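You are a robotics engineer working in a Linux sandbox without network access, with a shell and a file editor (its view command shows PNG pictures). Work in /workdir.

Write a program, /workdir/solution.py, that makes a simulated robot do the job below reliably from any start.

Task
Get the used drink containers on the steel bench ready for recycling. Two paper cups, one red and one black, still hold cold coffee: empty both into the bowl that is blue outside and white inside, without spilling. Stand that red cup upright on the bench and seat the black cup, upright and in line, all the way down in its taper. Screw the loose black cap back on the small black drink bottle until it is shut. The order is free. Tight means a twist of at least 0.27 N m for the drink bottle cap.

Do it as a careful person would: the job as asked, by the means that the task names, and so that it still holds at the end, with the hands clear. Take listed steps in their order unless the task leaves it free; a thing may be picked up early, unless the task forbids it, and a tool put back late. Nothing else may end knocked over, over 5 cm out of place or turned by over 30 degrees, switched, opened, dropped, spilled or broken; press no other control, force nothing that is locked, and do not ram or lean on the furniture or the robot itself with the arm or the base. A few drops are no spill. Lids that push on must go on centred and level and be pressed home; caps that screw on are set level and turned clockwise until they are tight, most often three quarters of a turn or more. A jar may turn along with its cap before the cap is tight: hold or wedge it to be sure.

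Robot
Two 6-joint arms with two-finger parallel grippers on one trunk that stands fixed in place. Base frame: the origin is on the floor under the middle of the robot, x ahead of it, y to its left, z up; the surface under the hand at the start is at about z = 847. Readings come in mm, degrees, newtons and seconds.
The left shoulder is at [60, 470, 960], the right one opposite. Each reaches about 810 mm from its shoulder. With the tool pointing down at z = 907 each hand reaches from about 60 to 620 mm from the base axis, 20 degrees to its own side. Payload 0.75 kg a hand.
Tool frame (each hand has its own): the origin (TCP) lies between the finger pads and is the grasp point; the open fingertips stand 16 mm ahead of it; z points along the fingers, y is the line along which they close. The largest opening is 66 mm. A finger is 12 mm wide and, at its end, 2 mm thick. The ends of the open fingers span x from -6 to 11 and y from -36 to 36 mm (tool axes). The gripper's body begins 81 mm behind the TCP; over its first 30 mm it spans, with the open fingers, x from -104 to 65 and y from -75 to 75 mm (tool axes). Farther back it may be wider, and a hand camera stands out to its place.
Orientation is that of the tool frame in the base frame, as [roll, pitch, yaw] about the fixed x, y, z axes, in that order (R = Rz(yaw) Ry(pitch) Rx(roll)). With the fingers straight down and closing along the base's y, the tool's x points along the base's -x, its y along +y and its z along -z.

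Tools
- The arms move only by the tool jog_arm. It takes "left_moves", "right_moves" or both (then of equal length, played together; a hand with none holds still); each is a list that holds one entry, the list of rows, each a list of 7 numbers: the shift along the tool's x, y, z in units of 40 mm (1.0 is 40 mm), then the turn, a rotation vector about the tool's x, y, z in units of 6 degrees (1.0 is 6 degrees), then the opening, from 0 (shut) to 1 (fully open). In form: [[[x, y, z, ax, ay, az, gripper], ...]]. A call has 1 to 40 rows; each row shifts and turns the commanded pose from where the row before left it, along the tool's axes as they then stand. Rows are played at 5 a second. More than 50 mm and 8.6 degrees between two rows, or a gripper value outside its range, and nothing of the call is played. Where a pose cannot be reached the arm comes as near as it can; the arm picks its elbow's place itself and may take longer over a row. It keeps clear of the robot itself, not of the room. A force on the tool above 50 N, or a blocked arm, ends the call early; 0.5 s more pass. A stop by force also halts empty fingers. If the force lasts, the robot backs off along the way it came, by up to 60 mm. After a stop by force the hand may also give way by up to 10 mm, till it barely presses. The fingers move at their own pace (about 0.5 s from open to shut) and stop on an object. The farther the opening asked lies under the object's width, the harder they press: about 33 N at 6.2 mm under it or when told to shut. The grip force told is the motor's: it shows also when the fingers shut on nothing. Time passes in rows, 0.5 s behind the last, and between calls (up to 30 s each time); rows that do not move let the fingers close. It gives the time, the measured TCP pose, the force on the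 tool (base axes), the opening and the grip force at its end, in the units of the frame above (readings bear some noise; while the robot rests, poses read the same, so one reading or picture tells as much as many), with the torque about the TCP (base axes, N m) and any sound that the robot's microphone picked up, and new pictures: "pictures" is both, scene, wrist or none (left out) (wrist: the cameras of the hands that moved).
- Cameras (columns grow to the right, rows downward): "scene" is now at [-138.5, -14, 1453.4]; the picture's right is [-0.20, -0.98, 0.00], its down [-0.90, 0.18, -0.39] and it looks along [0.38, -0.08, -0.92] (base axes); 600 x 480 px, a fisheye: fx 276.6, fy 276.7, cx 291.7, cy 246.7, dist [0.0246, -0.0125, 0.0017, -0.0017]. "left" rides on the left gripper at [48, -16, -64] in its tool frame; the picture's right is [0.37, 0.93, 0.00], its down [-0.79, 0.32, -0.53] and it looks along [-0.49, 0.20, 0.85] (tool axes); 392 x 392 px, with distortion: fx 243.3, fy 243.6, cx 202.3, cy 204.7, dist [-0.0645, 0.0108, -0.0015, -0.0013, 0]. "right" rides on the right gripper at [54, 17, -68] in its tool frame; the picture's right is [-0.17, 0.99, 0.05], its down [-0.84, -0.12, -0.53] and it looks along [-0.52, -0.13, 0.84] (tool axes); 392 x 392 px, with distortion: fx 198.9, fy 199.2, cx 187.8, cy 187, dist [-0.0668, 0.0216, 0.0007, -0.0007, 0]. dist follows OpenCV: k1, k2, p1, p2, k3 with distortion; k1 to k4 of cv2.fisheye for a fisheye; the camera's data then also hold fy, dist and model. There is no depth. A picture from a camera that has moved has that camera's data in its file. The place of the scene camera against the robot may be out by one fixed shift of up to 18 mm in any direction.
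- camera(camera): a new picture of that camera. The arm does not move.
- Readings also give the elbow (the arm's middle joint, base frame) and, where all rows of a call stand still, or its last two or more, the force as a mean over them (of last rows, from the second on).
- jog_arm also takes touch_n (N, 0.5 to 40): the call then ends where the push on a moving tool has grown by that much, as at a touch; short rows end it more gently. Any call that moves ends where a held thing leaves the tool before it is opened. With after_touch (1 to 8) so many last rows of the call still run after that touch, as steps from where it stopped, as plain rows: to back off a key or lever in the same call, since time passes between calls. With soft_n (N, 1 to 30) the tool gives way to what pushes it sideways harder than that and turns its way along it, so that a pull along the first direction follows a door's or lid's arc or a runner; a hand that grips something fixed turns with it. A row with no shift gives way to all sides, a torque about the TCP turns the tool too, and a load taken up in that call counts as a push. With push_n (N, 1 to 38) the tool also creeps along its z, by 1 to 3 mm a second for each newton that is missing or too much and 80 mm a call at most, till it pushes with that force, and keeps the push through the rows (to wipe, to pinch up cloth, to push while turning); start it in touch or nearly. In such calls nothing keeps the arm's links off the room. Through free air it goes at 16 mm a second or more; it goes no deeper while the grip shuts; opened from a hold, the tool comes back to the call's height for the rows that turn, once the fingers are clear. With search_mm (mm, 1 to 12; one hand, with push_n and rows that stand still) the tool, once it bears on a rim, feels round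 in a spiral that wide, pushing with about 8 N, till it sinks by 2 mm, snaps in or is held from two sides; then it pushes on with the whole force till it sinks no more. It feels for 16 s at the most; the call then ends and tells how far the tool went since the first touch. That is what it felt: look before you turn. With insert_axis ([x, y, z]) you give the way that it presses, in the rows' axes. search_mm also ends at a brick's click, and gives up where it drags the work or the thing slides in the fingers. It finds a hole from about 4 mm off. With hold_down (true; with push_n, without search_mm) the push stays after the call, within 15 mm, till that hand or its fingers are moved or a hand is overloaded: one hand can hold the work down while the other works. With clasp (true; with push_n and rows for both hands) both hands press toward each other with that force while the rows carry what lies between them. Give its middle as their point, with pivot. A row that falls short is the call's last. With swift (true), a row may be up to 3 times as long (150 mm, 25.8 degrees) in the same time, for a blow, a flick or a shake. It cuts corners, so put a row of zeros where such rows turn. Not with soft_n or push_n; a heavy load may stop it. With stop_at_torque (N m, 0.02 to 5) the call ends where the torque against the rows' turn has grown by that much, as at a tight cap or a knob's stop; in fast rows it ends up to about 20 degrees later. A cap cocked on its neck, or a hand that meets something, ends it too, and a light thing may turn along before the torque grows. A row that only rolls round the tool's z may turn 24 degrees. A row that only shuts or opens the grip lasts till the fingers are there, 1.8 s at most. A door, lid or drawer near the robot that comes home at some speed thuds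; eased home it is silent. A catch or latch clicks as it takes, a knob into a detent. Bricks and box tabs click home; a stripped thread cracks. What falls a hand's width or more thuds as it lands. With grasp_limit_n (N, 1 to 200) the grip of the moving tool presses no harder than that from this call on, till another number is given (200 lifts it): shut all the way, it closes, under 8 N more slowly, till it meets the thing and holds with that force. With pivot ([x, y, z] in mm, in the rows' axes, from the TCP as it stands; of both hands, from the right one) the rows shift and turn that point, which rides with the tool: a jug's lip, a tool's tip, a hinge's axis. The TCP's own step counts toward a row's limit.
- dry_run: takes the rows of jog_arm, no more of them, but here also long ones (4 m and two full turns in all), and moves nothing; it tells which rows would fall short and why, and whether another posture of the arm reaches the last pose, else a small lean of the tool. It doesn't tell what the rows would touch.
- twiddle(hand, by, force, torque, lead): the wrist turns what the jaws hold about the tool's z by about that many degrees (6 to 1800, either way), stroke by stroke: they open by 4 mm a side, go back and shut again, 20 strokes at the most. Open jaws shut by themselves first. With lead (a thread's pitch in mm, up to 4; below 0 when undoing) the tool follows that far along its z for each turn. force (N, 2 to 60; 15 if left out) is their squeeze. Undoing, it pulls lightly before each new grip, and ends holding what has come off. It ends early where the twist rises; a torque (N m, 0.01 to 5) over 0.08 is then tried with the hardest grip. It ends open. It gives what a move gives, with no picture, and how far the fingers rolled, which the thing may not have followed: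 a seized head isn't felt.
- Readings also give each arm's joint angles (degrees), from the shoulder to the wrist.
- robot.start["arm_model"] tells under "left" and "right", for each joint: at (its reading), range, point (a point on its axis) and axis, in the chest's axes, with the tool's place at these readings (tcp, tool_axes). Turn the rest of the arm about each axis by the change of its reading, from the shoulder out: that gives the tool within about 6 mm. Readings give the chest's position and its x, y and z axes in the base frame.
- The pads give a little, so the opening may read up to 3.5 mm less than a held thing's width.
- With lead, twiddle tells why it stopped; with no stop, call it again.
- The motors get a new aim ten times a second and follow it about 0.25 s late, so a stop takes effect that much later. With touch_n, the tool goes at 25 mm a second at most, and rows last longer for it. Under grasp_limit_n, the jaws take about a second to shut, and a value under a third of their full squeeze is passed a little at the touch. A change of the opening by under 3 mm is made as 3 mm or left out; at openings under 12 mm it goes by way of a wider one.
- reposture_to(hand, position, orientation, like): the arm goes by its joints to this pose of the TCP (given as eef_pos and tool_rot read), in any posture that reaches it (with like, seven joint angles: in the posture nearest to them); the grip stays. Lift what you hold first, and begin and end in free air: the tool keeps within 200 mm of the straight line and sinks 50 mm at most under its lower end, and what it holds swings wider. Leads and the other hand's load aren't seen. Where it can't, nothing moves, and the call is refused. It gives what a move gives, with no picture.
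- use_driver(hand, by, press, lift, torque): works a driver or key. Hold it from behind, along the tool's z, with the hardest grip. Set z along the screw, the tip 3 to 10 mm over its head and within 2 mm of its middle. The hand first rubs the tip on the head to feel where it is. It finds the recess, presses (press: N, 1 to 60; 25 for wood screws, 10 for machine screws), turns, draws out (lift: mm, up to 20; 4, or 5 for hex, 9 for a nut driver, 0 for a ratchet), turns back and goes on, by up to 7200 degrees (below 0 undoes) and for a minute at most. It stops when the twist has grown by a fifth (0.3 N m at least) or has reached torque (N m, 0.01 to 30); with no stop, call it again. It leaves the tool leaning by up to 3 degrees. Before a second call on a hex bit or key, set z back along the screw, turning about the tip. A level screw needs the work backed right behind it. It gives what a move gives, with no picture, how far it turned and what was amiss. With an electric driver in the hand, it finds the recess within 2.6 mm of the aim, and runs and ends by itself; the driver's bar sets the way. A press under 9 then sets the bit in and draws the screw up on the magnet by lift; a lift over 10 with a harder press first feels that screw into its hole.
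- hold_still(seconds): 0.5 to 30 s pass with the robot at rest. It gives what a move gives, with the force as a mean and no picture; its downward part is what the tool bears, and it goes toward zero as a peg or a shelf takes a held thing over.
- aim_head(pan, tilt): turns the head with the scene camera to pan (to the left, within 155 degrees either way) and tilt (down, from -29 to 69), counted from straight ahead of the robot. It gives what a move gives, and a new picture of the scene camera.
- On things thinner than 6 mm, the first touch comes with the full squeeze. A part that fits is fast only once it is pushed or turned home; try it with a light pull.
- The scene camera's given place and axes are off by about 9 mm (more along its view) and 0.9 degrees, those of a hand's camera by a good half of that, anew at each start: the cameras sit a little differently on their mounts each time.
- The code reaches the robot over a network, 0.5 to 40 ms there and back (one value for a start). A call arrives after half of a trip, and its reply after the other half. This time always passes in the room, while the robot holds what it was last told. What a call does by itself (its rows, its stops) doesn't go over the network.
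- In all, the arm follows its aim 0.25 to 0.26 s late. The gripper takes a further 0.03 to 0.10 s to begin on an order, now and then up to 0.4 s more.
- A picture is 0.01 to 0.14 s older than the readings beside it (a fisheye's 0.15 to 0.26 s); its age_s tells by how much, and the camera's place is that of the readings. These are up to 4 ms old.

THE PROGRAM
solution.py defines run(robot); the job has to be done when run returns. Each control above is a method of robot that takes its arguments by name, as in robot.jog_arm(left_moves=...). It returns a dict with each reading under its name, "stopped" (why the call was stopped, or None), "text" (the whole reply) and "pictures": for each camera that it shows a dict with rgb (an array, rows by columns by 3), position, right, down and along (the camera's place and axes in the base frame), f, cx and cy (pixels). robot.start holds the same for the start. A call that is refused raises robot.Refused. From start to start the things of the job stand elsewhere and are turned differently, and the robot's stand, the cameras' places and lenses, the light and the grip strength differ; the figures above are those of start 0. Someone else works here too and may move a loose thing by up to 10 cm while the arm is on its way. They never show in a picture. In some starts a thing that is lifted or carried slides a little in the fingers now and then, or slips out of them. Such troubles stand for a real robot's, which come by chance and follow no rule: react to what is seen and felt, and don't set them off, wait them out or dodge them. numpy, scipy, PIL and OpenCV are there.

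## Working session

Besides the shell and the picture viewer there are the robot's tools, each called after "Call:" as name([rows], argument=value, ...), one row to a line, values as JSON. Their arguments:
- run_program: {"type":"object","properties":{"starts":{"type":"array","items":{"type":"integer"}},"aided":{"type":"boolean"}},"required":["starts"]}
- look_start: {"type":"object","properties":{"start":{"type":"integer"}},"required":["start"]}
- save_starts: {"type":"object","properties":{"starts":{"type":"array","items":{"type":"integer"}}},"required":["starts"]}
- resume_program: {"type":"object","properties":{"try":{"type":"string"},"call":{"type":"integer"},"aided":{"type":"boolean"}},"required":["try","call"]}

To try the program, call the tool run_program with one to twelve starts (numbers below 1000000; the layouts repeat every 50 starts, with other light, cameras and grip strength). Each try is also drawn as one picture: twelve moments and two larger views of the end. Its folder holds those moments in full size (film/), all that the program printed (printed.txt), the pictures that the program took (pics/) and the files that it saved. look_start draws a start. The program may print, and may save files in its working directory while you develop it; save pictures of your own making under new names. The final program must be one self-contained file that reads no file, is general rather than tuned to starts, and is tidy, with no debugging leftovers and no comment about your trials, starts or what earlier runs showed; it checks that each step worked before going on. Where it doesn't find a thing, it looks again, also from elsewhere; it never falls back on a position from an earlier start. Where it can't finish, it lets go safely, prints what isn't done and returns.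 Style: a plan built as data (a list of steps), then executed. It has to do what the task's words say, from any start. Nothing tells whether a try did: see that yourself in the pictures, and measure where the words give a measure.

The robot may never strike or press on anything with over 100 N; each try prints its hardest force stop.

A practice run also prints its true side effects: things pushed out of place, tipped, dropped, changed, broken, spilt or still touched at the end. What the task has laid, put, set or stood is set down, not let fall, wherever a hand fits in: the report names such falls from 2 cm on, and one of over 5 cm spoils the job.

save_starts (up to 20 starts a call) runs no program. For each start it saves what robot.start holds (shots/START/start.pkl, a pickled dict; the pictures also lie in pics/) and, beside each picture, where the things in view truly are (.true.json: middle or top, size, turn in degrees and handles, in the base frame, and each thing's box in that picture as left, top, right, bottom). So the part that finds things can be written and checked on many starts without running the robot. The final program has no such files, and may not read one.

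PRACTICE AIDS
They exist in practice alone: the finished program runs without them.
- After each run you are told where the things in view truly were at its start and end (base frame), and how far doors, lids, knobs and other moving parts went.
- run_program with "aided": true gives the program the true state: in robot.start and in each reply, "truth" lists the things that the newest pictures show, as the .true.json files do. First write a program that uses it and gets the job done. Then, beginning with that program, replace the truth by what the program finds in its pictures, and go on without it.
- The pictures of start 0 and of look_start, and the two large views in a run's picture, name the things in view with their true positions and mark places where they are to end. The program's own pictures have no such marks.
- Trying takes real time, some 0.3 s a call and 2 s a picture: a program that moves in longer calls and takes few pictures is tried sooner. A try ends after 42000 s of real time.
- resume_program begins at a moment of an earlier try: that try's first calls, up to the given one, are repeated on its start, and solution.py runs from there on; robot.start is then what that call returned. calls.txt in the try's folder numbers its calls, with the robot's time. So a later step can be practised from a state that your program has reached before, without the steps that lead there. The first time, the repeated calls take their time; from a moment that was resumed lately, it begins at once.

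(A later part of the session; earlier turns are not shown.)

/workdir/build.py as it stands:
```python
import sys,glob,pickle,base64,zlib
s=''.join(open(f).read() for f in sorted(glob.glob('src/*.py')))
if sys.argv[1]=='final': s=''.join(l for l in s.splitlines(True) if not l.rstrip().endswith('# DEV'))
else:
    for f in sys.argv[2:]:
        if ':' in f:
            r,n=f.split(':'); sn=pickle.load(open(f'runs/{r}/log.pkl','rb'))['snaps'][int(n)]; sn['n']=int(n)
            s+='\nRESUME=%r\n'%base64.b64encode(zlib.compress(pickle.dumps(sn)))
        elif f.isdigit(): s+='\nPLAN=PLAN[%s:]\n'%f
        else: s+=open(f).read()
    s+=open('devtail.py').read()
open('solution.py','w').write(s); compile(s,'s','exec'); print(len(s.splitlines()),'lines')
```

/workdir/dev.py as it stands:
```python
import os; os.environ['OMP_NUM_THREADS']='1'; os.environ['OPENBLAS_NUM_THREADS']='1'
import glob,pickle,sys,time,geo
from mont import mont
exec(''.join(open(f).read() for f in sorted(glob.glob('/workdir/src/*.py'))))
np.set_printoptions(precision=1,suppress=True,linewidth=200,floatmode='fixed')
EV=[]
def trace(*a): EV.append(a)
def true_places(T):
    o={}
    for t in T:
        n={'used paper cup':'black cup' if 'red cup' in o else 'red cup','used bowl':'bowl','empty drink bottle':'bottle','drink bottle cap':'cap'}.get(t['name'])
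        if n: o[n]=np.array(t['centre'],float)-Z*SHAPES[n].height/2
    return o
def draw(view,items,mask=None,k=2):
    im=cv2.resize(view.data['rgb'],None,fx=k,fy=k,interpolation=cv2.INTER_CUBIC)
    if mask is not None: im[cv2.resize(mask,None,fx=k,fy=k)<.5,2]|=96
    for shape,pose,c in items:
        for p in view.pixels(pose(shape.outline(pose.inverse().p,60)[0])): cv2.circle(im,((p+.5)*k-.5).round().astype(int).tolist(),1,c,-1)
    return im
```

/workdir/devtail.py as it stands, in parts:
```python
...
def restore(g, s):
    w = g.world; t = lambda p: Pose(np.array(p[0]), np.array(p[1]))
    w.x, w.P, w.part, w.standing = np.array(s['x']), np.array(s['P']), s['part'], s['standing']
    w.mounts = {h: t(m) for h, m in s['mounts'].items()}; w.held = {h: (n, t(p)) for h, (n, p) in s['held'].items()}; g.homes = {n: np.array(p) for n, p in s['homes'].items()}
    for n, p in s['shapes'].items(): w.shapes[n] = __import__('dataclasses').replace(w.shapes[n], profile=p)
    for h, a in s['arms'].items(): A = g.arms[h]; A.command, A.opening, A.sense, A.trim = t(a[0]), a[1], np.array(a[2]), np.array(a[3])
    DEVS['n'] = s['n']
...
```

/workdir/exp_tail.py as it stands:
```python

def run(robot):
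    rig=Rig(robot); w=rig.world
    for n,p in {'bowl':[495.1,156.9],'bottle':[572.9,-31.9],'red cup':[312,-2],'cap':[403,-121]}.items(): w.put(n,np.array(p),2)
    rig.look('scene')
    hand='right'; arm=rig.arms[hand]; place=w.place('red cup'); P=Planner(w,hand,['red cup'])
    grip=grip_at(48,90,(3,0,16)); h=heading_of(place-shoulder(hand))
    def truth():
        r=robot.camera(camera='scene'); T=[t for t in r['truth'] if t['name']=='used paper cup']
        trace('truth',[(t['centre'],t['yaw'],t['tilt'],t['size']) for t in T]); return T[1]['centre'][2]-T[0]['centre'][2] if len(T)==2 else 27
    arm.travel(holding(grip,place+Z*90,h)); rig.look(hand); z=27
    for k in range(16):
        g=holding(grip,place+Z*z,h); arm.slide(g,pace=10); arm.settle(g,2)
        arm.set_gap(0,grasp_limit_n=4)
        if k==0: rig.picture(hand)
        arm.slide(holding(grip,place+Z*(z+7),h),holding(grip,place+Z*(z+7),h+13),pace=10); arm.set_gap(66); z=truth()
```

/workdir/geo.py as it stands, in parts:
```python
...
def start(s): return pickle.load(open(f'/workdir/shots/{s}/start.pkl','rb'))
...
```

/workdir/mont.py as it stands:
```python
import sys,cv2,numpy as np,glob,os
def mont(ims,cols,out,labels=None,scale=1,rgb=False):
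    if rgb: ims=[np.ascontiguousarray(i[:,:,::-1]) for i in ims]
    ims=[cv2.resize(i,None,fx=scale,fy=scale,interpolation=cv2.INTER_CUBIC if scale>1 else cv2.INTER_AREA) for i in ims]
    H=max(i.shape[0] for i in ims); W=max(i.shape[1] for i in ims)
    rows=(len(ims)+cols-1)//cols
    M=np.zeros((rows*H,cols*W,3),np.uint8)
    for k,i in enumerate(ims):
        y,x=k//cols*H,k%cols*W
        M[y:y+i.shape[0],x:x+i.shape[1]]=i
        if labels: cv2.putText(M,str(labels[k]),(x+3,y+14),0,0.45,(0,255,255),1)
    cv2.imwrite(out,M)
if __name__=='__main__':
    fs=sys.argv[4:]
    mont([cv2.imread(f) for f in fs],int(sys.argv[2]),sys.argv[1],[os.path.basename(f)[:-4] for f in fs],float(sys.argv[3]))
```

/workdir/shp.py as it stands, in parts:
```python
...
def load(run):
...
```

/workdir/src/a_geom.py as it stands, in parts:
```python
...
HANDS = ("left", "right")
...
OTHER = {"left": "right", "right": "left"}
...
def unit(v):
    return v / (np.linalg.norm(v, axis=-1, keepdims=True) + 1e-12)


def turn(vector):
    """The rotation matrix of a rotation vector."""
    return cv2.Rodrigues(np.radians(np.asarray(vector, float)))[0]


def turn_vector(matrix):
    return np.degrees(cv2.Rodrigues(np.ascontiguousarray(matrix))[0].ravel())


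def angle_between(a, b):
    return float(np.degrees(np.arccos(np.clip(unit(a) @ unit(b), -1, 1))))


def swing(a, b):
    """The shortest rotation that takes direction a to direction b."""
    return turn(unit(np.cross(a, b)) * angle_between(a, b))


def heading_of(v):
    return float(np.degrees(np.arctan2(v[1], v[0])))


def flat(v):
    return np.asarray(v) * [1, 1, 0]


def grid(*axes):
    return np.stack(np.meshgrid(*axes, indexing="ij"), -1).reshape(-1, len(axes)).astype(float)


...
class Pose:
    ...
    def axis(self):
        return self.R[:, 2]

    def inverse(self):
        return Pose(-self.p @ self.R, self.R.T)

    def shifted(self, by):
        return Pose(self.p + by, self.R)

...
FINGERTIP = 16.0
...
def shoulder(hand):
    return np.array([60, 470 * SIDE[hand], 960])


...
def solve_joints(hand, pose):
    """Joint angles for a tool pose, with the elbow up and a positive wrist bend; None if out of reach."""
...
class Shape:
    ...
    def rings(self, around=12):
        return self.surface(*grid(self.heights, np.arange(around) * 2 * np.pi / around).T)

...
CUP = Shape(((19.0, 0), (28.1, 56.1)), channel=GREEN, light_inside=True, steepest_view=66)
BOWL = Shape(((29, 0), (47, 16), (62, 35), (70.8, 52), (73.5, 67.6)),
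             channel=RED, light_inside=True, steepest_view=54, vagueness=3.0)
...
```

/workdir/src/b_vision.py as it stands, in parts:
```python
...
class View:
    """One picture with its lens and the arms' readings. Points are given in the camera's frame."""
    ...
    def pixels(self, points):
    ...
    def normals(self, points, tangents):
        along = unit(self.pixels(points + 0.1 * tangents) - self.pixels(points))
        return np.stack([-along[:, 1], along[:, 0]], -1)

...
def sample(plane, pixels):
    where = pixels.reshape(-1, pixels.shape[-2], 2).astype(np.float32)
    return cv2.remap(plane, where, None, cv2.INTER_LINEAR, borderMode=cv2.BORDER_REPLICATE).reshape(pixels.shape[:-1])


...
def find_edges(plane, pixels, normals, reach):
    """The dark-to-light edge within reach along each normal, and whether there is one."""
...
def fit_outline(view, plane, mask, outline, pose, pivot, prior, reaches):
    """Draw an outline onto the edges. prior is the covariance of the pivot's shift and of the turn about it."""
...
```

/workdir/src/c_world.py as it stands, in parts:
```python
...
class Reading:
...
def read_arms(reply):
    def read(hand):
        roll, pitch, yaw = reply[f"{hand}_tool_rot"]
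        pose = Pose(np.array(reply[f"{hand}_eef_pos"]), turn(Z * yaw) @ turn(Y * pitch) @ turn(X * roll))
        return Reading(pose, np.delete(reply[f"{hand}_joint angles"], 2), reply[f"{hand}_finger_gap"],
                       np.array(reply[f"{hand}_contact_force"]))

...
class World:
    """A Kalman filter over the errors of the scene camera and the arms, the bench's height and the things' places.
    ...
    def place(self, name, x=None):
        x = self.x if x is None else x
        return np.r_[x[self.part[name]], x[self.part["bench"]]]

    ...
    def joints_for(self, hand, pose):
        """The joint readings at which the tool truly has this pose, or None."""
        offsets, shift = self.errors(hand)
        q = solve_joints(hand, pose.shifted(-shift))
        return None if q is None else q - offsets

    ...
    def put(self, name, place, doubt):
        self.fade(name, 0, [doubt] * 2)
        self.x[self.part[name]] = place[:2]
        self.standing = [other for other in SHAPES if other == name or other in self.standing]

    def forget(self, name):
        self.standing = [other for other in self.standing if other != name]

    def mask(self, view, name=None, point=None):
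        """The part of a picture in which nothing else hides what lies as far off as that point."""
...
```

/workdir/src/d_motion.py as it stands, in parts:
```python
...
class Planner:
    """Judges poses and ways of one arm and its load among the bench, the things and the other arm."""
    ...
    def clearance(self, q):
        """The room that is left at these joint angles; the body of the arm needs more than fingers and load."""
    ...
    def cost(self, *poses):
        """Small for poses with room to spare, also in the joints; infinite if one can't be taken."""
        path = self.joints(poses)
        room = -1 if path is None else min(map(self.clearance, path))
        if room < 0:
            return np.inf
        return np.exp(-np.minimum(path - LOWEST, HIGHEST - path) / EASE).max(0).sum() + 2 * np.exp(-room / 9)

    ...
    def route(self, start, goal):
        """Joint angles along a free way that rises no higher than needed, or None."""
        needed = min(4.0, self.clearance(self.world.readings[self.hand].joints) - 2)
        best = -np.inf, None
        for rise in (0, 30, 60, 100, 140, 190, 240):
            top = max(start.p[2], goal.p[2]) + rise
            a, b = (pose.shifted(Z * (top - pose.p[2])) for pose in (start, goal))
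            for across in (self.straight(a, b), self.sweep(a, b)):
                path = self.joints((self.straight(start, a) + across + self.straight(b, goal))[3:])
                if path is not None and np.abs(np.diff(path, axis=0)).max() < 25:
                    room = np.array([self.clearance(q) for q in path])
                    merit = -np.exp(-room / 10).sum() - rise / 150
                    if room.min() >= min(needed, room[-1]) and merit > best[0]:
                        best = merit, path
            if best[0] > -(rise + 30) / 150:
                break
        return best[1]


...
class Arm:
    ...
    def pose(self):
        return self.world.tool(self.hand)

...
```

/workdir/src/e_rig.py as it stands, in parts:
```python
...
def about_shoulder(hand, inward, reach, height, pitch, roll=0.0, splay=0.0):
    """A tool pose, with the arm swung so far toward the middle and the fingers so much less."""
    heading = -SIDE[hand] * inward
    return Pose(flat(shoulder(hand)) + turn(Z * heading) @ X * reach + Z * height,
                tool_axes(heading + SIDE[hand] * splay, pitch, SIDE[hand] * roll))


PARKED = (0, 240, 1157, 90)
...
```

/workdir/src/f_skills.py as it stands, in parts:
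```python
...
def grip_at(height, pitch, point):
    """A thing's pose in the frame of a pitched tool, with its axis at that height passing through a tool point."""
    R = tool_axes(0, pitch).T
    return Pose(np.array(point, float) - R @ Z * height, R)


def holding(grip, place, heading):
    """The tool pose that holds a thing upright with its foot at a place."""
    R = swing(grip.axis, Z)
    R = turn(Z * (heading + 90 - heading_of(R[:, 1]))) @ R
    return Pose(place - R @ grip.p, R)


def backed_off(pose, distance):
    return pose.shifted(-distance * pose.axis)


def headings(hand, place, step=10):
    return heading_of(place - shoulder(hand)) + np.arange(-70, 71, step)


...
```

```bash
cd /workdir && python3 - <<'E'
s=open('src/f_skills.py').read()
s=s.replace('''    R = swing(grip.axis, Z)
    R = turn(Z * (heading + 90 - heading_of(R[:, 1]))) @ R
''','''    ahead = unit(np.cross(Y, grip.axis))
    R = turn(Z * heading) @ np.array([ahead, np.cross(grip.axis, ahead), grip.axis])
''')
open('src/f_skills.py','w').write(s)
s=open('src/d_motion.py').read()
s=s.replace('''        for rise in (0, 30, 60, 100, 140, 190, 240):
            top = max(start.p[2], goal.p[2]) + rise
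            a, b = (pose.shifted(Z * (top - pose.p[2])) for pose in (start, goal))''','''        for rise in (0, 30, 60, 100, 140, 190, 240):
            top = min(start.p[2], goal.p[2]) + rise
            a, b = (pose.shifted(Z * max(top - pose.p[2], 0)) for pose in (start, goal))''')
open('src/d_motion.py','w').write(s)
E
python3 build.py dev exp_tail.py 007_start0:111
```

```text
1060 lines
```

Call:
resume_program(try="007_start0", call=111, aided=true)

```text
start 0: the program ran to its end; ended at 356 s after 98 calls; force stops 0; side effects: the hand isn't clear of litter cup; picture: runs/010_start0/film.png
truly, at the start (base frame, mm): used paper cup middle [308.0, -20.0, 877.0], turned 144.0 degrees; used bowl middle [492.0, 151.0, 881.0], turned 179.0 degrees; steel bench top top [619.0, 475.0, 847.0], turned -89.0 degrees; used paper cup middle [339.0, 201.0, 877.0], turned -5.0 degrees; empty drink bottle middle [569.0, -38.0, 928.0], turned -125.0 degrees; drink bottle cap middle [399.0, -126.0, 853.0], turned -89.0 degrees; used fork middle [538.0, 405.0, 858.0], turned -83.0 degrees
truly, at the end (base frame, mm): used paper cup middle [307.0, -11.0, 877.0], turned 145.0 degrees; used bowl middle [492.0, 151.0, 881.0], turned 179.0 degrees; steel bench top top [619.0, 475.0, 847.0], turned -89.0 degrees; used paper cup middle [307.0, -11.0, 901.0], turned 67.0 degrees; empty drink bottle middle [569.0, -38.0, 928.0], turned -125.0 degrees; drink bottle cap middle [399.0, -126.0, 853.0], turned -89.0 degrees; used fork middle [538.0, 405.0, 858.0], turned -83.0 degrees
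```

```bash
cd /workdir; R=$(ls -d runs/* | tail -1); echo $R; grep -E "truth|Error|limit" $R/out.txt | sed 's/  */ /g;s/\.0//g' | cut -c1-130
```

```text
runs/010_start0
 c117 t216 w14/0 r 2r {'grasp_limit_n': 4} z936.8 F [ -7.1 -13.5 0.3] gap 49.60 6.90 
 truth [([309, -5, 877], 143, 0, [57, 54, 58]), ([309, -5, 904], -136, 0, [57, 54, 58])]
 c122 t225 w24/0 r 2r {'grasp_limit_n': 4} z934.1 F [ 0.5 -1.1 3.2] gap 49.80 1.80 
 truth [([310, -4, 877], 145, 0, [57, 54, 58]), ([310, -4, 905], -122, 0, [57, 54, 58])]
 c127 t234 w34/0 r 2r {'grasp_limit_n': 4} z933.1 F [ 6.4 11.4 6] gap 47.60 3.30 
 truth [([310, -4, 877], 145, 0, [57, 54, 58]), ([310, -4, 903], -105, 1, [57, 54, 58])]
 c131 t243 w46/0 r 2r {'grasp_limit_n': 4} z936.6 F [3.5 4.4 0.6] gap 48.70 9.30 
 truth [([309, -4, 877], 145, 0, [57, 54, 58]), ([309, -4, 905], -94, 1, [57, 54, 58])]
 c135 t252 w57/0 r 2r {'grasp_limit_n': 4} z936.2 F [ -8.1 -14.3 -0.7] gap 49.80 1.90 
 truth [([309, -5, 877], 147, 0, [57, 54, 58]), ([309, -5, 904], -78, 0, [57, 54, 58])]
 c139 t260 w66/0 r 2r {'grasp_limit_n': 4} z933.7 F [-2.7 -3.8 1] gap 45.60 80 
 truth [([308, -4, 877], 145, 0, [57, 54, 58]), ([308, -4, 903], -65, 1, [57, 54, 58])]
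 c144 t269 w77/0 r 2r {'grasp_limit_n': 4} z933.6 F [ -7.2 -14 0.4] gap 47.60 9.40 
 truth [([308, -5, 877], 146, 0, [57, 54, 58]), ([308, -5, 904], -53, 0, [57, 54, 58])]
 c149 t279 w88/0 r 2r {'grasp_limit_n': 4} z940.9 F [10.1 18.4 0.1] gap 47.90 6.30 
 truth [([309, -7, 877], 146, 0, [57, 54, 58]), ([309, -7, 901], -36, 0, [57, 54, 58])]
 c153 t286 w97/1 r 2r {'grasp_limit_n': 4} z933.4 F [ 3.7 7.3 -1.4] gap 51.20 5.70 
 truth [([308, -7, 877], 146, 0, [57, 54, 58]), ([308, -7, 902], -29, 0, [57, 54, 58])]
 c161 t297 w109/1 r 2r {'grasp_limit_n': 4} z938.6 F [12.2 23 2] gap 510 10.30 
 truth [([308, -8, 877], 146, 0, [57, 54, 58]), ([308, -8, 901], -17, 0, [57, 54, 58])]
 c166 t306 w119/1 r 2r {'grasp_limit_n': 4} z935 F [-0.5 -0.5 -1.2] gap 48.20 12.40 
 truth [([307, -9, 877], 146, 0, [57, 54, 58]), ([307, -9, 899], -4, 0, [57, 54, 58])]
 c171 t315 w129/1 r 2r {'grasp_limit_n': 4} z929.9 F [ -7.4 -11.9 -1.2] gap 46.80 10.50 
 truth [([308, -9, 877], 145, 0, [57, 54, 58]), ([308, -9, 900], 8, 0, [57, 54, 58])]
 c176 t324 w140/1 r 2r {'grasp_limit_n': 4} z931.2 F [2.5 2.8 4.9] gap 49.60 2.30 
 truth [([307, -10, 877], 145, 0, [57, 54, 58]), ([307, -10, 900], 28, 0, [57, 54, 58])]
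 c180 t333 w150/1 r 2r {'grasp_limit_n': 4} z929.3 F [ -7.8 -13.6 0] gap 47.60 1.70 
 truth [([307, -9, 877], 146, 0, [57, 54, 58]), ([307, -9, 900], 42, 0, [57, 54, 58])]
 c185 t343 w162/1 r 2r {'grasp_limit_n': 4} z926.9 F [ -6.2 -11.7 0.1] gap 47.30 2.70 
 truth [([307, -10, 877], 145, 0, [57, 54, 58]), ([307, -10, 903], 55, 0, [57, 54, 58])]
 c191 t352 w172/1 r 2r {'grasp_limit_n': 4} z935.4 F [ 9 15.6 0] gap 47.30 2.90 
 truth [([307, -11, 877], 145, 0, [57, 54, 58]), ([307, -11, 901], 67, 1, [57, 54, 58])]
```

```bash
cd /workdir && sed -i 's/h+13/h-11/; s/range(16)/range(13)/' exp_tail.py && python3 build.py dev exp_tail.py 007_start0:111; python3 -c "
import json
d=json.load(open('shots/0/pics/000_scene.true.json')); print({k:v for k,v in d.items() if k!='things'})
for t in d['things']:
    if 'cup' in t['name'] or 'cap' in t['name'] or 'goal' in t['name']: print(t)"
```

```text
1060 lines
{'time_s': 0.0}
{'name': 'used paper cup', 'centre': [308.0, -20.0, 877.0], 'size': [57.0, 54.0, 58.0], 'yaw': 144.0, 'tilt': 0, 'foot_top_z': [847.0, 906.0], 'box': [238, 158, 264, 187]}
{'name': 'used paper cup', 'centre': [339.0, 201.0, 877.0], 'size': [57.0, 54.0, 58.0], 'yaw': -5.0, 'tilt': 0, 'foot_top_z': [847.0, 906.0], 'box': [155, 166, 182, 196]}
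{'name': 'drink bottle cap', 'centre': [399.0, -126.0, 853.0], 'size': [31.0, 30.0, 12.0], 'yaw': -89.0, 'tilt': 0, 'foot_top_z': [847.0, 859.0], 'box': [280, 142, 292, 153]}
```

Call:
resume_program(try="007_start0", call=111, aided=true)

```text
start 0: the program ran to its end; ended at 325 s after 79 calls; force stops 0; side effects: the hand isn't clear of litter cup; picture: runs/011_start0/film.png
truly, at the start (base frame, mm): used paper cup middle [308.0, -20.0, 877.0], turned 144.0 degrees; used bowl middle [492.0, 151.0, 881.0], turned 179.0 degrees; steel bench top top [619.0, 475.0, 847.0], turned -89.0 degrees; used paper cup middle [339.0, 201.0, 877.0], turned -5.0 degrees; empty drink bottle middle [569.0, -38.0, 928.0], turned -125.0 degrees; drink bottle cap middle [399.0, -126.0, 853.0], turned -89.0 degrees; used fork middle [538.0, 405.0, 858.0], turned -83.0 degrees
truly, at the end (base frame, mm): used paper cup middle [305.0, -10.0, 877.0], turned 140.0 degrees; used bowl middle [492.0, 151.0, 881.0], turned 179.0 degrees; steel bench top top [619.0, 475.0, 847.0], turned -89.0 degrees; used paper cup middle [305.0, -10.0, 905.0], turned 90.0 degrees; empty drink bottle middle [569.0, -38.0, 928.0], turned -125.0 degrees; drink bottle cap middle [399.0, -126.0, 853.0], turned -89.0 degrees; used fork middle [538.0, 405.0, 858.0], turned -83.0 degrees
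```

```bash
cd /workdir; R=$(ls -d runs/* | tail -1); echo $R; grep -E "truth|Error" $R/out.txt | sed 's/  */ /g;s/\.0//g;s/, \[57, 54, 58\]//g' | cut -c1-130
```

```text
runs/011_start0
 truth [([309, -6, 877], 143, 0), ([309, -6, 905], -156, 0)]
 truth [([309, -6, 877], 141, 0), ([309, -6, 906], -168, 0)]
 truth [([308, -6, 877], 142, 0), ([308, -6, 904], 179, 0)]
 truth [([309, -6, 877], 141, 0), ([309, -6, 903], 173, 0)]
 truth [([308, -6, 877], 140, 0), ([308, -6, 905], 164, 0)]
 truth [([306, -6, 877], 139, 0), ([306, -6, 905], 151, 0)]
 truth [([307, -8, 877], 140, 0), ([307, -7, 904], 138, 1)]
 truth [([309, -9, 877], 140, 0), ([308, -8, 903], 132, 0)]
 truth [([306, -8, 877], 140, 0), ([306, -8, 906], 124, 0)]
 truth [([306, -8, 877], 141, 0), ([305, -8, 903], 111, 1)]
 truth [([307, -9, 877], 140, 0), ([307, -9, 903], 108, 0)]
 truth [([306, -10, 877], 141, 0), ([306, -10, 903], 98, 1)]
 truth [([305, -10, 877], 140, 0), ([305, -10, 904], 90, 0)]
```

```bash
cd /workdir
python3 - <<'E'
s=open('src/f_skills.py').read()
a=s.index("def headings(")
s=s[:a]+'''def headings(hand, place, spread=60):
    return heading_of(place - shoulder(hand)) + np.linspace(-spread, spread, 13)


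def cheapest(options):
    """The option with the least cost, which comes first in each."""
    return min(options, key=lambda option: option[0])


CUP_GRIPS = [grip_at(56, pitch, (-1, 0, 1)) for pitch in (35, 45)]
STEADYING_GRIPS = [grip_at(88, 7, (3, 0, 2))]
SCREWING_GRIPS = [grip_at(2.5, 90, (1, 0, FINGERTIP))]
GRIPS = {"red cup": CUP_GRIPS, "black cup": CUP_GRIPS,
         "bottle": STEADYING_GRIPS + [grip_at(100, pitch, (3, 0, 2)) for pitch in (20, 35)],
         "cap": SCREWING_GRIPS + [grip_at(6.5, pitch, (2, 0, 14.5)) for pitch in (65, 45)]}
HOVER = 75.0


def best_heading(planner, grip, place):
    """The cost and the heading at which a hand best gets to a thing at a place, and away again."""
    spread = 130 if grip.axis[2] < -0.95 else 60
    return cheapest((planner.cost(*(backed_off(holding(grip, place, heading), d) for d in (0, HOVER))), heading)
                    for heading in headings(planner.hand, place, spread))


def pour_poses(grip, bowl, heading, lip):
    """Tool poses that tip a cup over the middle of the bowl; it pours at the angle lip from straight ahead."""
    level = holding(grip, bowl, heading).R
    poses = []
    for tilt in np.linspace(0, 108, 13):
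        R = turn(turn(Z * (heading + lip)) @ Y * tilt) @ level
        drift = heading - heading_of(R[:, 2])
        cup = Pose(np.zeros(3), turn(Z * drift) @ R) @ grip
        outward = turn(Z * (heading + lip + drift)) @ X
        stream = cup(Z * CUP.height) + outward * (CUP.radius * cup.axis[2] + 8)
        poses.append(Pose(bowl - flat(stream) + Z * (BOWL.height + 12 - cup(CUP.rings())[:, 2].min()), turn(Z * drift) @ R))
    return poses


def best_pour(planner, grip, bowl):
    """Cost, heading and lip of a pour. The farther ahead the lip is, the better the stream clears the lower finger."""
    return cheapest((planner.cost(*pour_poses(grip, bowl, heading, side * lip)[::2]) + extra, heading, side * lip)
                    for heading in headings(planner.hand, bowl) for side in (-1, 1)
                    for lip, extra in ((40, 0), (50, 0.15), (62, 0.8), (75, 2)))
'''
open('src/f_skills.py','w').write(s)
E
cat > t_reach.py <<'E'
from dev import *
def ideal(s):
    d=geo.start(s); R=read_arms(d); T=true_places(geo.truth(s,'scene'))
    for c in HANDS:
        for n,p in true_places(geo.truth(s,c)).items():
            if n not in T and 'cup' not in n: T[n]=p
    for h in HANDS: R[h].pose=about_shoulder(h,*PARKED); R[h].joints=solve_joints(h,R[h].pose)
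    w=World(R); w.x[w.part['bench']]=T['bowl'][2]
    for n,p in T.items(): w.put(n,p,1)
    return w
def job(s):
    w=ideal(s); f=lambda c:'-' if c==np.inf else f'{c:.1f}'; o=f'{s:2d}'
    for n in ('red cup','black cup'):
        o+=' '+n[:3]+' '+'/'.join(f(min(best_heading(Planner(w,h,[n]),g,w.place(n))[0] for g in CUP_GRIPS)) for h in HANDS)
    o+=' pour '
    for h in HANDS:
        b=cheapest(best_pour(Planner(w,h,[],('red cup',g)),g,w.place('bowl')) for g in CUP_GRIPS); o+=f(b[0])+(f'@{abs(b[2])}' if b[0]<99 else '')+'/'
    hull=cv2.convexHull(np.array([w.place(n)[:2] for n in w.standing],np.float32))
    w.forget('red cup'); w.forget('black cup')
    for n in ('bottle','cap'):
        if n in w.standing: o+=' '+n[:3]+' '+'/'.join(f(best_heading(Planner(w,h,[n]),GRIPS[n][0],w.place(n))[0]) for h in HANDS)
    for out in (0,60):
      S=[p for p in grid(np.arange(240,700,20),np.arange(-300,301,20),[w.bench]) if cv2.pointPolygonTest(hull,p[:2].tolist(),True)>=-out and np.linalg.norm(p-w.place('bowl'))>110 and p[0]>=hull[:,0,0].min()]
      o+=' |'
      for c in HANDS:
        best=(np.inf,None)
        for p in S:
            if c=='right' and np.linalg.norm(p-w.place('cap'))<70: continue
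            a=Planner(w,c,['cap','bottle']).cost(*(holding(SCREWING_GRIPS[0],p+Z*z,heading_of(p-shoulder(c))) for z in (150,190)))
            if a<best[0]: best=cheapest([best,(a+best_heading(Planner(w,OTHER[c],['cap','bottle']),STEADYING_GRIPS[0],p)[0],p)])
        o+=f' {c[0]} {f(best[0])}'+('' if best[1] is None else f'({best[1][0]:.0f},{best[1][1]:.0f})')
    return o
if __name__=='__main__':
    from multiprocessing import Pool
    for o in Pool(2).imap(job,range(40)): print(o)
E
time python3 t_reach.py
```

```text
 0 red 0.1/0.1 bla 0.1/1.2 pour 0.7@40/-/ bot 1.2/0.5 cap -/0.1 | l 0.6(340,120) r 1.3(360,-60) | l 0.6(320,120) r 0.6(320,-120)
 1 red 1.5/0.1 bla 0.1/1.0 pour -/1.8@50/ bot -/0.3 cap -/0.1 | l 0.6(340,120) r 1.0(400,-140) | l 0.6(320,120) r 0.6(340,-120)
 2 red 0.1/2.6 bla 0.2/- pour 1.9@50/2.4@50/ bot -/0.3 cap -/1.3 | l - r 2.5(460,-160) | l 2.5(460,160) r 2.5(460,-160)
 3 red 0.2/0.1 bla 0.1/0.3 pour 0.7@40/-/ bot 0.4/0.3 cap -/0.9 | l 0.6(320,100) r 1.7(360,-60) | l 0.6(320,120) r 0.7(320,-80)
 4 red 1.8/0.1 bla 0.1/0.1 pour 0.9@40/2.0@50/ bot -/0.3 cap -/- | l - r 0.6(340,-120) | l 0.9(340,60) r 0.6(340,-120)
 5 red 0.2/0.2 bla 0.1/- pour -/1.5@40/ bot -/0.3 cap -/- | l 2.3(460,160) r - | l 1.7(440,160) r -
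 6 red 0.1/0.1 bla 0.1/- pour 0.7@40/1.9@50/ bot 0.3/0.3 cap -/1.8 | l 0.6(300,120) r 0.9(320,-60) | l 0.5(280,100) r 0.5(280,-100)
 7 red 0.2/0.1 bla 0.1/0.5 pour -/-/ bot -/0.4 cap -/0.3 | l 0.8(380,120) r - | l 0.8(380,140) r -
 8 red 0.2/0.2 bla 0.1/0.9 pour 2.1@50/-/ bot 1.1/0.3 cap -/- | l 1.3(420,140) r - | l 1.3(420,160) r 1.3(420,-140)
 9 red 0.2/0.3 bla 0.1/2.0 pour 2.6@50/-/ bot -/0.9 cap -/- | l 1.7(440,160) r - | l 1.7(440,160) r -
10 red 0.4/0.1 bla 0.2/0.1 pour 3.0@50/2.1@50/ bot -/0.4 cap -/0.0 | l - r 0.6(320,-140) | l - r 0.6(320,-120)
11 red 0.2/1.6 bla 0.1/1.5 pour 0.7@40/-/ bot 0.5/0.5 cap 1.2/- | l 1.0(400,140) r - | l 0.8(380,140) r -
12 red 0.2/0.1 bla 0.1/- pour 0.8@40/1.8@50/ bot -/0.3 cap -/0.2 | l 0.7(360,120) r 1.3(340,-40) | l 0.6(340,120) r 1.3(340,-40)
13 red 0.2/0.1 bla 0.1/0.2 pour -/1.1@40/ bot -/0.3 cap -/0.1 | l - r 0.7(340,-100) | l 0.6(320,120) r 0.6(320,-120)
14 red 0.5/0.1 bla 0.1/1.0 pour -/-/ bot -/0.3 cap -/1.6 | l 1.3(420,140) r 1.7(440,-140) | l 1.3(420,140) r 1.3(420,-140)
15 red 0.5/0.1 bla 0.1/0.2 pour 0.9@40/-/ bot -/0.3 cap -/0.1 | l 1.6(360,60) r 1.0(380,-100) | l 0.7(360,120) r 0.7(360,-140)
16 red 0.4/0.1 bla 0.1/- pour 2.0@50/2.5@50/ bot -/0.4 cap -/0.1 | l 1.0(400,140) r 1.8(420,-100) | l 1.0(400,140) r 1.2(400,-100)
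17 red 0.2/0.1 bla 0.1/0.2 pour 1.1@40/2.0@50/ bot -/0.3 cap -/0.0 | l - r 0.5(300,-120) | l 0.7(300,60) r 0.5(300,-120)
18 red 0.1/0.2 bla 0.1/1.0 pour 1.3@40/-/ bot -/0.3 cap -/- | l 0.6(340,120) r 1.2(400,-100) | l 0.6(340,120) r 0.6(340,-120)
19 red 0.3/0.1 bla 0.1/0.5 pour 1.6@40/0.8@40/ bot -/0.3 cap -/0.1 | l 1.0(380,100) r 0.6(340,-120) | l 0.6(340,120) r 0.6(340,-120)
20 red 0.2/0.1 bla 0.1/0.4 pour 0.9@40/-/ bot -/0.3 cap -/0.1 | l 0.5(300,140) r 0.9(380,-140) | l 0.5(300,120) r 0.6(320,-120)
21 red 0.3/0.1 bla 0.1/- pour -/2.3@50/ bot -/0.3 cap -/0.2 | l 2.2(460,160) r - | l 1.6(440,160) r -
22 red 0.2/0.1 bla 0.1/0.5 pour 0.9@40/-/ bot -/0.3 cap -/0.1 | l 0.6(320,100) r 0.7(300,-60) | l 0.5(300,120) r 0.6(300,-160)
23 red 0.1/0.1 bla 0.1/0.7 pour 0.9@40/2.3@50/ bot -/0.3 cap -/0.1 | l 0.6(340,120) r 1.0(380,-100) | l 0.6(340,120) r 0.6(340,-120)
24 red 0.3/0.1 bla 0.1/0.2 pour 0.9@40/-/ bot -/0.3 cap -/0.1 | l - r 1.1(380,-80) | l 0.8(380,120) r 1.1(380,-80)
25 red 0.2/0.1 bla 0.1/- pour 1.3@40/2.7@50/ bot -/0.3 cap -/0.8 | l 1.0(400,140) r - | l 1.0(400,140) r 1.1(400,-160)
26 red 0.1/0.1 bla 0.1/0.6 pour 2.1@50/2.3@50/ bot 1.8/0.3 cap -/- | l - r 1.1(400,-120) | l 0.7(360,120) r 0.7(360,-120)
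27 red 0.1/0.1 bla 0.1/0.6 pour 0.9@40/1.5@40/ bot 1.2/0.3 cap -/- | l 0.6(340,120) r 0.9(360,-80) | l 0.6(340,120) r 0.7(340,-100)
28 red 0.3/0.1 bla 0.1/2.4 pour 0.9@40/-/ bot -/0.3 cap -/0.1 | l 1.0(400,140) r 0.6(340,-120) | l 0.6(340,120) r 0.6(340,-120)
29 red 0.2/0.1 bla 0.1/- pour 1.4@40/-/ bot -/0.3 cap -/0.1 | l 1.3(420,140) r 1.3(380,-80) | l 0.8(380,140) r 1.3(380,-80)
30 red 0.1/0.2 bla 0.1/2.0 pour 0.9@40/2.3@50/ bot -/0.3 cap -/0.1 | l 0.8(380,140) r 1.3(380,-80) | l 0.7(360,120) r 1.0(360,-80)
31 red 0.2/0.8 bla 0.1/- pour 1.9@50/-/ bot -/0.3 cap -/0.1 | l - r - | l 1.2(420,140) r 2.1(460,-160)
32 red 0.2/0.1 bla 0.1/2.0 pour 2.0@50/1.2@40/ bot -/0.4 cap -/1.5 | l 1.6(420,120) r 1.0(380,-100) | l 0.9(380,140) r 1.0(380,-100)
33 red 0.1/0.1 bla 0.1/1.6 pour 0.9@40/-/ bot -/0.3 cap -/0.3 | l 0.7(360,140) r 1.4(400,-100) | l 0.6(340,120) r 0.6(340,-120)
34 red 0.6/0.1 bla 0.1/0.8 pour 1.0@40/-/ bot -/0.3 cap -/0.2 | l 0.8(380,120) r 0.8(380,-120) | l 0.8(380,120) r 0.8(380,-120)
35 red 0.1/0.1 bla 0.1/- pour 1.4@40/0.7@40/ bot -/0.3 cap -/0.2 | l 0.6(300,80) r 0.8(320,-60) | l 0.6(300,120) r 0.6(300,-120)
36 red 0.1/0.1 bla 0.1/0.8 pour -/0.7@40/ bot -/0.3 cap -/0.1 | l 0.6(340,120) r 0.6(300,-80) | l 0.5(280,100) r 0.5(280,-100)
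37 red 0.3/0.1 bla 0.1/- pour 0.7@40/1.9@50/ bot -/0.3 cap -/0.1 | l 1.3(380,160) r 1.0(360,-80) | l 0.9(360,160) r 0.8(360,-100)
38 red 0.2/0.1 bla 0.1/0.3 pour -/-/ bot -/0.6 cap -/0.2 | l 0.7(340,100) r - | l 0.6(340,120) r 0.8(380,-120)
39 red 0.1/0.1 bla 0.1/- pour 0.8@40/-/ bot -/0.3 cap -/0.1 | l 0.9(380,140) r 1.7(360,-60) | l 0.7(360,140) r 1.5(420,-180)
real	0m28.702s
user	0m54.883s
sys	0m0.126s
```

```bash
cd /workdir && python3 - <<'E'
from t_reach import *
for s in (7,14,38,9,10):
    w=ideal(s); print(s,{n[:3]:w.place(n)[:2].astype(int).tolist() for n in w.standing},[int(np.linalg.norm(flat(w.place('bowl')-shoulder(h)))) for h in HANDS])
w=ideal(7); h='right'; g=CUP_GRIPS[0]; P=Planner(w,h,[],('red cup',g)); b=w.place('bowl')
for lip,off in ((62,15),(-62,15),(62,-15)):
    print(lip,off)
    for p in pour_poses(g,b,heading_of(b-shoulder(h))+off,lip)[::2]:
        q=w.joints_for(h,p); print('  ',p.p-b,round(angle_between(p.axis,Z)-90),q,q is not None and round(P.clearance(q)))
E
```

```text
7 {'bow': [592, -1], 'bot': [592, -137], 'red': [411, -1], 'bla': [373, 134], 'cap': [437, -108]} [710, 709]
14 {'bow': [611, -13], 'bot': [523, -200], 'red': [450, -87], 'bla': [415, 154], 'cap': [446, -212]} [732, 715]
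38 {'bow': [620, 43], 'bot': [700, -211], 'red': [396, -16], 'bla': [328, 120], 'cap': [456, -152]} [704, 759]
9 {'bow': [661, 136], 'bot': [722, -173], 'red': [437, 59], 'bla': [426, 167], 'cap': [515, -112]} [687, 853]
10 {'bow': [556, -20], 'bot': [588, -178], 'red': [308, -139], 'bla': [415, -19], 'cap': [383, -207]} [697, 669]
62 15
   [ 16.4 -32.9 135.4] 35 [ 33.2  43.4  53.4  33.9  35.3 -42.6] -8
   [ 22.7 -27.3 138.7] 42 [ 33.9  50.5  36.1  22.1  49.5 -51.6] -3
   [ 26.2 -17.5 136.3] 44 [ 34.7  59.3  18.4  18.1  59.3 -70.7] -10
   [ 24.0  -7.9 128.3] 40 [ 35.3  54.7  30.6  21.2  49.0 -98.1] -1
   [ 17.1  -2.1 115.5] 33 [  35.6   48.5   49.0   34.3   31.9 -132.0] -3
   [  8.4  -0.5 108.3] 23 [ 35.7  45.1  63.0  73.4  19.9 172.4] -11
   [ -0.4  -1.3 107.0] 11 [ 35.7  44.7  72.1 125.4  25.2 106.6] -15
-62 15
   [-36.7   2.4 135.4] 35 [ 39.6  37.9  63.4  30.1  28.1 -36.9] 12
   [-33.9  10.4 138.7] 42 [40.5 42.6 50.7 18.2 40.8 -3.3] 12
   [-26.3  17.3 136.3] 44 [40.7 47.5 41.2 15.5 47.1 24.1] 12
   [-16.5  19.0 128.3] 40 [40.0 48.0 43.4 18.9 41.7 44.6] 12
   [ -8.6  15.0 115.5] 33 [38.6 45.6 54.5 33.0 28.1 50.6] -12
   [ -3.7   7.6 108.3] 23 [37.2 44.0 65.1 75.5 18.3 24.5] -36
   [ -1.1  -0.8 107.0] 11 [ 35.8  44.7  72.2 125.6  25.1 -11.2] -34
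62 -15
   [ -2.3 -36.7 135.4] 35 [ 43.2  37.9  63.4 -30.1  28.1  36.9] 12
   [  6.0 -35.0 138.7] 42 [ 42.3  42.6  50.7 -18.2  40.8   3.3] 12
   [ 13.9 -28.2 136.3] 44 [ 42.1  47.5  41.2 -15.5  47.1 -24.1] 12
   [ 16.8 -18.8 128.3] 40 [ 42.8  48.0  43.4 -18.9  41.7 -44.6] 12
   [ 13.8 -10.4 115.5] 33 [ 44.2  45.6  54.5 -33.0  28.1 -50.6] 11
   [  7.0  -4.7 108.3] 23 [ 45.6  44.0  65.1 -75.5  18.3 -24.5] 2
   [ -1.0  -0.9 107.0] 11 [  47.0   44.7   72.2 -125.6   25.1   11.2] -7
```

```bash
cd /workdir && python3 - <<'E'
s=open('src/f_skills.py').read()
a=s.index("def pour_poses(")
s=s[:a]+'''def pour_poses(grip, bowl, heading, side, steepest, short):
    """Tool poses that tip a cup forward and to one side, with its lip a little short of the bowl's middle.

    The farther forward it tips, the better the stream clears the lower finger, and the steeper the tool must stand.
    """
    level, ahead = holding(grip, bowl, heading).R, turn(Z * heading) @ X
    sine, cosine = -level[2, 2], np.hypot(*level[:2, 2])
    poses = []
    for tilt in np.radians(np.linspace(0.01, 108, 13)):
        fall = sine * np.cos(tilt) + cosine * np.sin(tilt) * np.cos(np.radians(45))
        fall = np.clip(fall, np.sin(np.radians(26)), np.sin(np.radians(steepest)))
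        lip = np.arccos(np.clip((fall - sine * np.cos(tilt)) / (cosine * np.sin(tilt)), 0, 1))
        R = turn(turn(Z * (90 + side * np.degrees(lip))) @ ahead * np.degrees(tilt)) @ level
        R = turn(Z * (heading - heading_of(R[:, 2]))) @ R
        cup = Pose(np.zeros(3), R) @ grip
        stream = cup(Z * CUP.height) + unit(flat(cup.axis)) * (CUP.radius * cup.axis[2] + 6) + short * ahead
        poses.append(Pose(bowl - flat(stream) + Z * (BOWL.height + 12 - cup(CUP.rings())[:, 2].min()), R))
    return poses


def best_pour(planner, grip, bowl):
    """The cost of the best pour, and its arguments for pour_poses."""
    return cheapest((planner.cost(*pour_poses(grip, bowl, heading, side, *style)[::2]) + extra, (heading, side, *style))
                    for heading in headings(planner.hand, bowl) for side in (-1, 1)
                    for *style, extra in ((58, 3, 0), (50, 10, 0.25), (43, 17, 0.7), (36, 26, 1.8)))
'''
open('src/f_skills.py','w').write(s)
E
python3 - <<'E'
from t_reach import *
def job(s):
    w=ideal(s); o=f'{s}:'; t=time.time()
    for h in HANDS:
        b=cheapest((*best_pour(Planner(w,h,[],('red cup',g)),g,w.place('bowl')),i) for i,g in enumerate(CUP_GRIPS)); o+=f'{b[0]:.1f}@{b[1][2]}g{b[2]}/' if b[0]<99 else '-/'
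    w.forget('red cup'); w.forget('black cup')
    if s in (2,4,5,8,9,11,18,26,27): o+=' cap '+str([round(float(best_heading(Planner(w,'right',['cap']),g,w.place('cap'))[0]),1) for g in GRIPS['cap']])+str([int(np.linalg.norm(flat(w.place('cap')-p))) for p in (shoulder('right'),w.place('bottle'))])+f' {time.time()-t:.0f}s\n'
    return o
from multiprocessing import Pool
print(' '.join(Pool(2).map(job,range(40))))
E
```

```text
0:0.8@58g1/4.7@36g0/ 1:3.5@36g0/1.5@50g1/ 2:1.6@50g0/1.9@50g0/ cap [1.3, 0.1, 0.7][559, 174] 1s
 3:0.8@58g1/5.7@36g0/ 4:1.0@58g1/1.6@50g0/ cap [inf, 1.3, 0.7][426, 66] 1s
 5:3.5@36g0/1.3@58g0/ cap [inf, 0.9, 0.7][510, 67] 1s
 6:0.8@58g1/1.6@50g1/ 7:2.5@43g0/2.5@43g0/ 8:1.7@50g0/3.7@36g0/ cap [inf, inf, inf][591, 83] 1s
 9:2.0@43g1/-/ cap [inf, 0.2, 0.8][578, 215] 1s
 10:2.2@43g1/1.6@50g0/ 11:0.8@58g1/-/ cap [inf, 0.5, 0.9][639, 122] 1s
 12:0.9@58g1/1.5@50g1/ 13:2.3@43g1/1.1@58g1/ 14:3.5@36g0/2.6@43g0/ 15:1.0@58g1/2.1@43g1/ 16:1.6@50g0/2.0@43g1/ 17:1.1@58g1/1.7@50g0/ 18:1.3@58g0/3.0@43g0/ cap [inf, 1.4, 0.7][457, 65] 1s
 19:1.4@58g0/0.9@58g1/ 20:1.0@58g1/2.4@43g1/ 21:3.2@43g0/1.8@50g0/ 22:0.9@58g1/2.3@43g0/ 23:1.0@58g1/1.8@50g0/ 24:1.0@58g1/3.7@36g0/ 25:1.3@58g0/2.1@43g1/ 26:1.7@50g0/1.9@50g0/ cap [inf, 1.2, 0.7][456, 65] 1s
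 27:0.9@58g1/1.3@58g0/ cap [inf, 0.3, 0.7][443, 83] 1s
 28:1.0@58g1/2.7@43g0/ 29:1.3@58g0/2.5@43g0/ 30:1.0@58g1/1.8@50g0/ 31:1.6@50g0/2.5@43g0/ 32:1.6@50g0/1.2@58g0/ 33:0.9@58g1/4.6@36g0/ 34:1.1@58g1/3.6@36g0/ 35:1.3@58g0/0.8@58g1/ 36:-/0.8@58g1/ 37:0.8@58g1/1.6@50g1/ 38:2.4@43g1/4.8@36g0/ 39:0.9@58g1/4.7@36g0/
```

```bash
cd /workdir && cat >> dev.py <<'E'
def load(run):
    L=pickle.load(open(f'/workdir/runs/{run}/log.pkl','rb'))
    V=[View(c,d,{h:Reading(Pose(r[0],r[1]),r[2],r[3],None) for h,r in R.items()}) for c,d,R,o in L['views']]
    w=World(V[0].readings); w.x=L['x']; w.mounts={h:Pose(*m) for h,m in L['mounts'].items()}
    return L,V,w
def at(L,w,n):
    s=L['snaps'][max(k for k in L['snaps'] if k<=n)]; t=lambda p:Pose(np.array(p[0]),np.array(p[1]))
    w.x,w.P,w.part,w.standing=np.array(s['x']),np.array(s['P']),dict(s['part']),list(s['standing']); w.held={h:(n,t(p)) for h,(n,p) in s['held'].items()}
    for n,p in s['shapes'].items(): w.shapes[n]=__import__('dataclasses').replace(w.shapes[n],profile=p)
E
python3 - <<'E'
from dev import *
for run,ii,grip in (('007_start0',(12,13,14,19,22,29,31,39),CUP_GRIPS[1]),):
  L,V,w=load(run)
  for i in ii:
    v=V[i]; h=v.camera; m=w.mounts[h]; mask=w.mask(v); res=[]
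    for ky in np.arange(.78,.97,.02):
      for kx in (0.9,0.95,1,1.05,1.1,1.15):
        S=np.diag([kx,ky,1])
        def outline(eye):
            p,t=CUP.outline(eye/np.diag(S),80); return p@S,unit(t@S)
        f=fit_outline(v,v.planes[1],mask,outline,m.inverse()@grip,CUP.middle,np.diag([4.]*3+[6.]*3)**2,(12,8,5,3))
        p,t=outline(f.pose.inverse().p); px=v.pixels(f.pose(p)); n=v.normals(f.pose(p),t@f.pose.R.T); e,ok=find_edges(v.planes[1],px,n,4); se=sample(mask,px)>.5
        r=np.where(ok,np.minimum(np.abs(((px-e)*n).sum(1)),3),3)[se].mean(); g=m@f.pose
        res.append((round(r,2),round(ky,2),kx,round(f.agreement,2),g(Z*56),turn_vector(swing(grip.axis,g.axis))))
    res.sort(key=lambda r:r[0]); print(i,v.readings[h].gap,*res[0],'|',*[r for r in res if r[2]==1][0])
E
```

```text
12 45.4 0.16 0.9 1.05 1.0 [-2.4 -0.2  3.7] [ 0.4  2.8 -0.4] | 0.18 0.9 1 1.0 [-2.0 -0.0  3.6] [ 0.5  3.1 -0.5]
13 45.4 0.17 0.9 1 1.0 [-2.0  0.1  3.8] [ 0.6  3.2 -0.6] | 0.17 0.9 1 1.0 [-2.0  0.1  3.8] [ 0.6  3.2 -0.6]
14 45.4 0.26 0.9 1.05 0.98 [-2.0 -0.1  5.3] [ 0.4  2.5 -0.4] | 0.27 0.88 1 1.0 [-1.0 -0.5  3.2] [ 0.2  1.5 -0.2]
19 45.4 0.53 0.9 0.95 0.94 [-1.1  0.5  5.8] [ 0.7  3.3 -0.7] | 0.55 0.9 1 0.94 [-1.6  0.4  5.8] [ 0.6  3.0 -0.6]
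22 45.4 0.31 0.9 1.05 0.98 [-2.5 -0.1  3.9] [ 0.5  3.1 -0.5] | 0.32 0.88 1 0.98 [-1.4 -0.4  1.8] [ 0.3  2.1 -0.3]
29 45.4 0.29 0.92 1.05 1.0 [-3.4  0.8  7.1] [ 1.0  3.4 -1.0] | 0.3 0.92 1 1.0 [-2.8  0.8  6.8] [ 1.0  3.6 -1.0]
31 44.8 0.23 0.9 1.05 1.0 [-3.0  0.1  5.6] [ 1.0  2.6 -1.0] | 0.24 0.88 1 1.0 [-2.0 -0.3  3.6] [ 0.8  1.6 -0.8]
39 44.8 0.38 0.92 1.1 0.9 [-3.7  0.5  6.4] [ 1.0  2.7 -1.0] | 0.5 0.88 1 0.95 [-1.7 -0.3  2.3] [ 0.7  0.8 -0.7]
```

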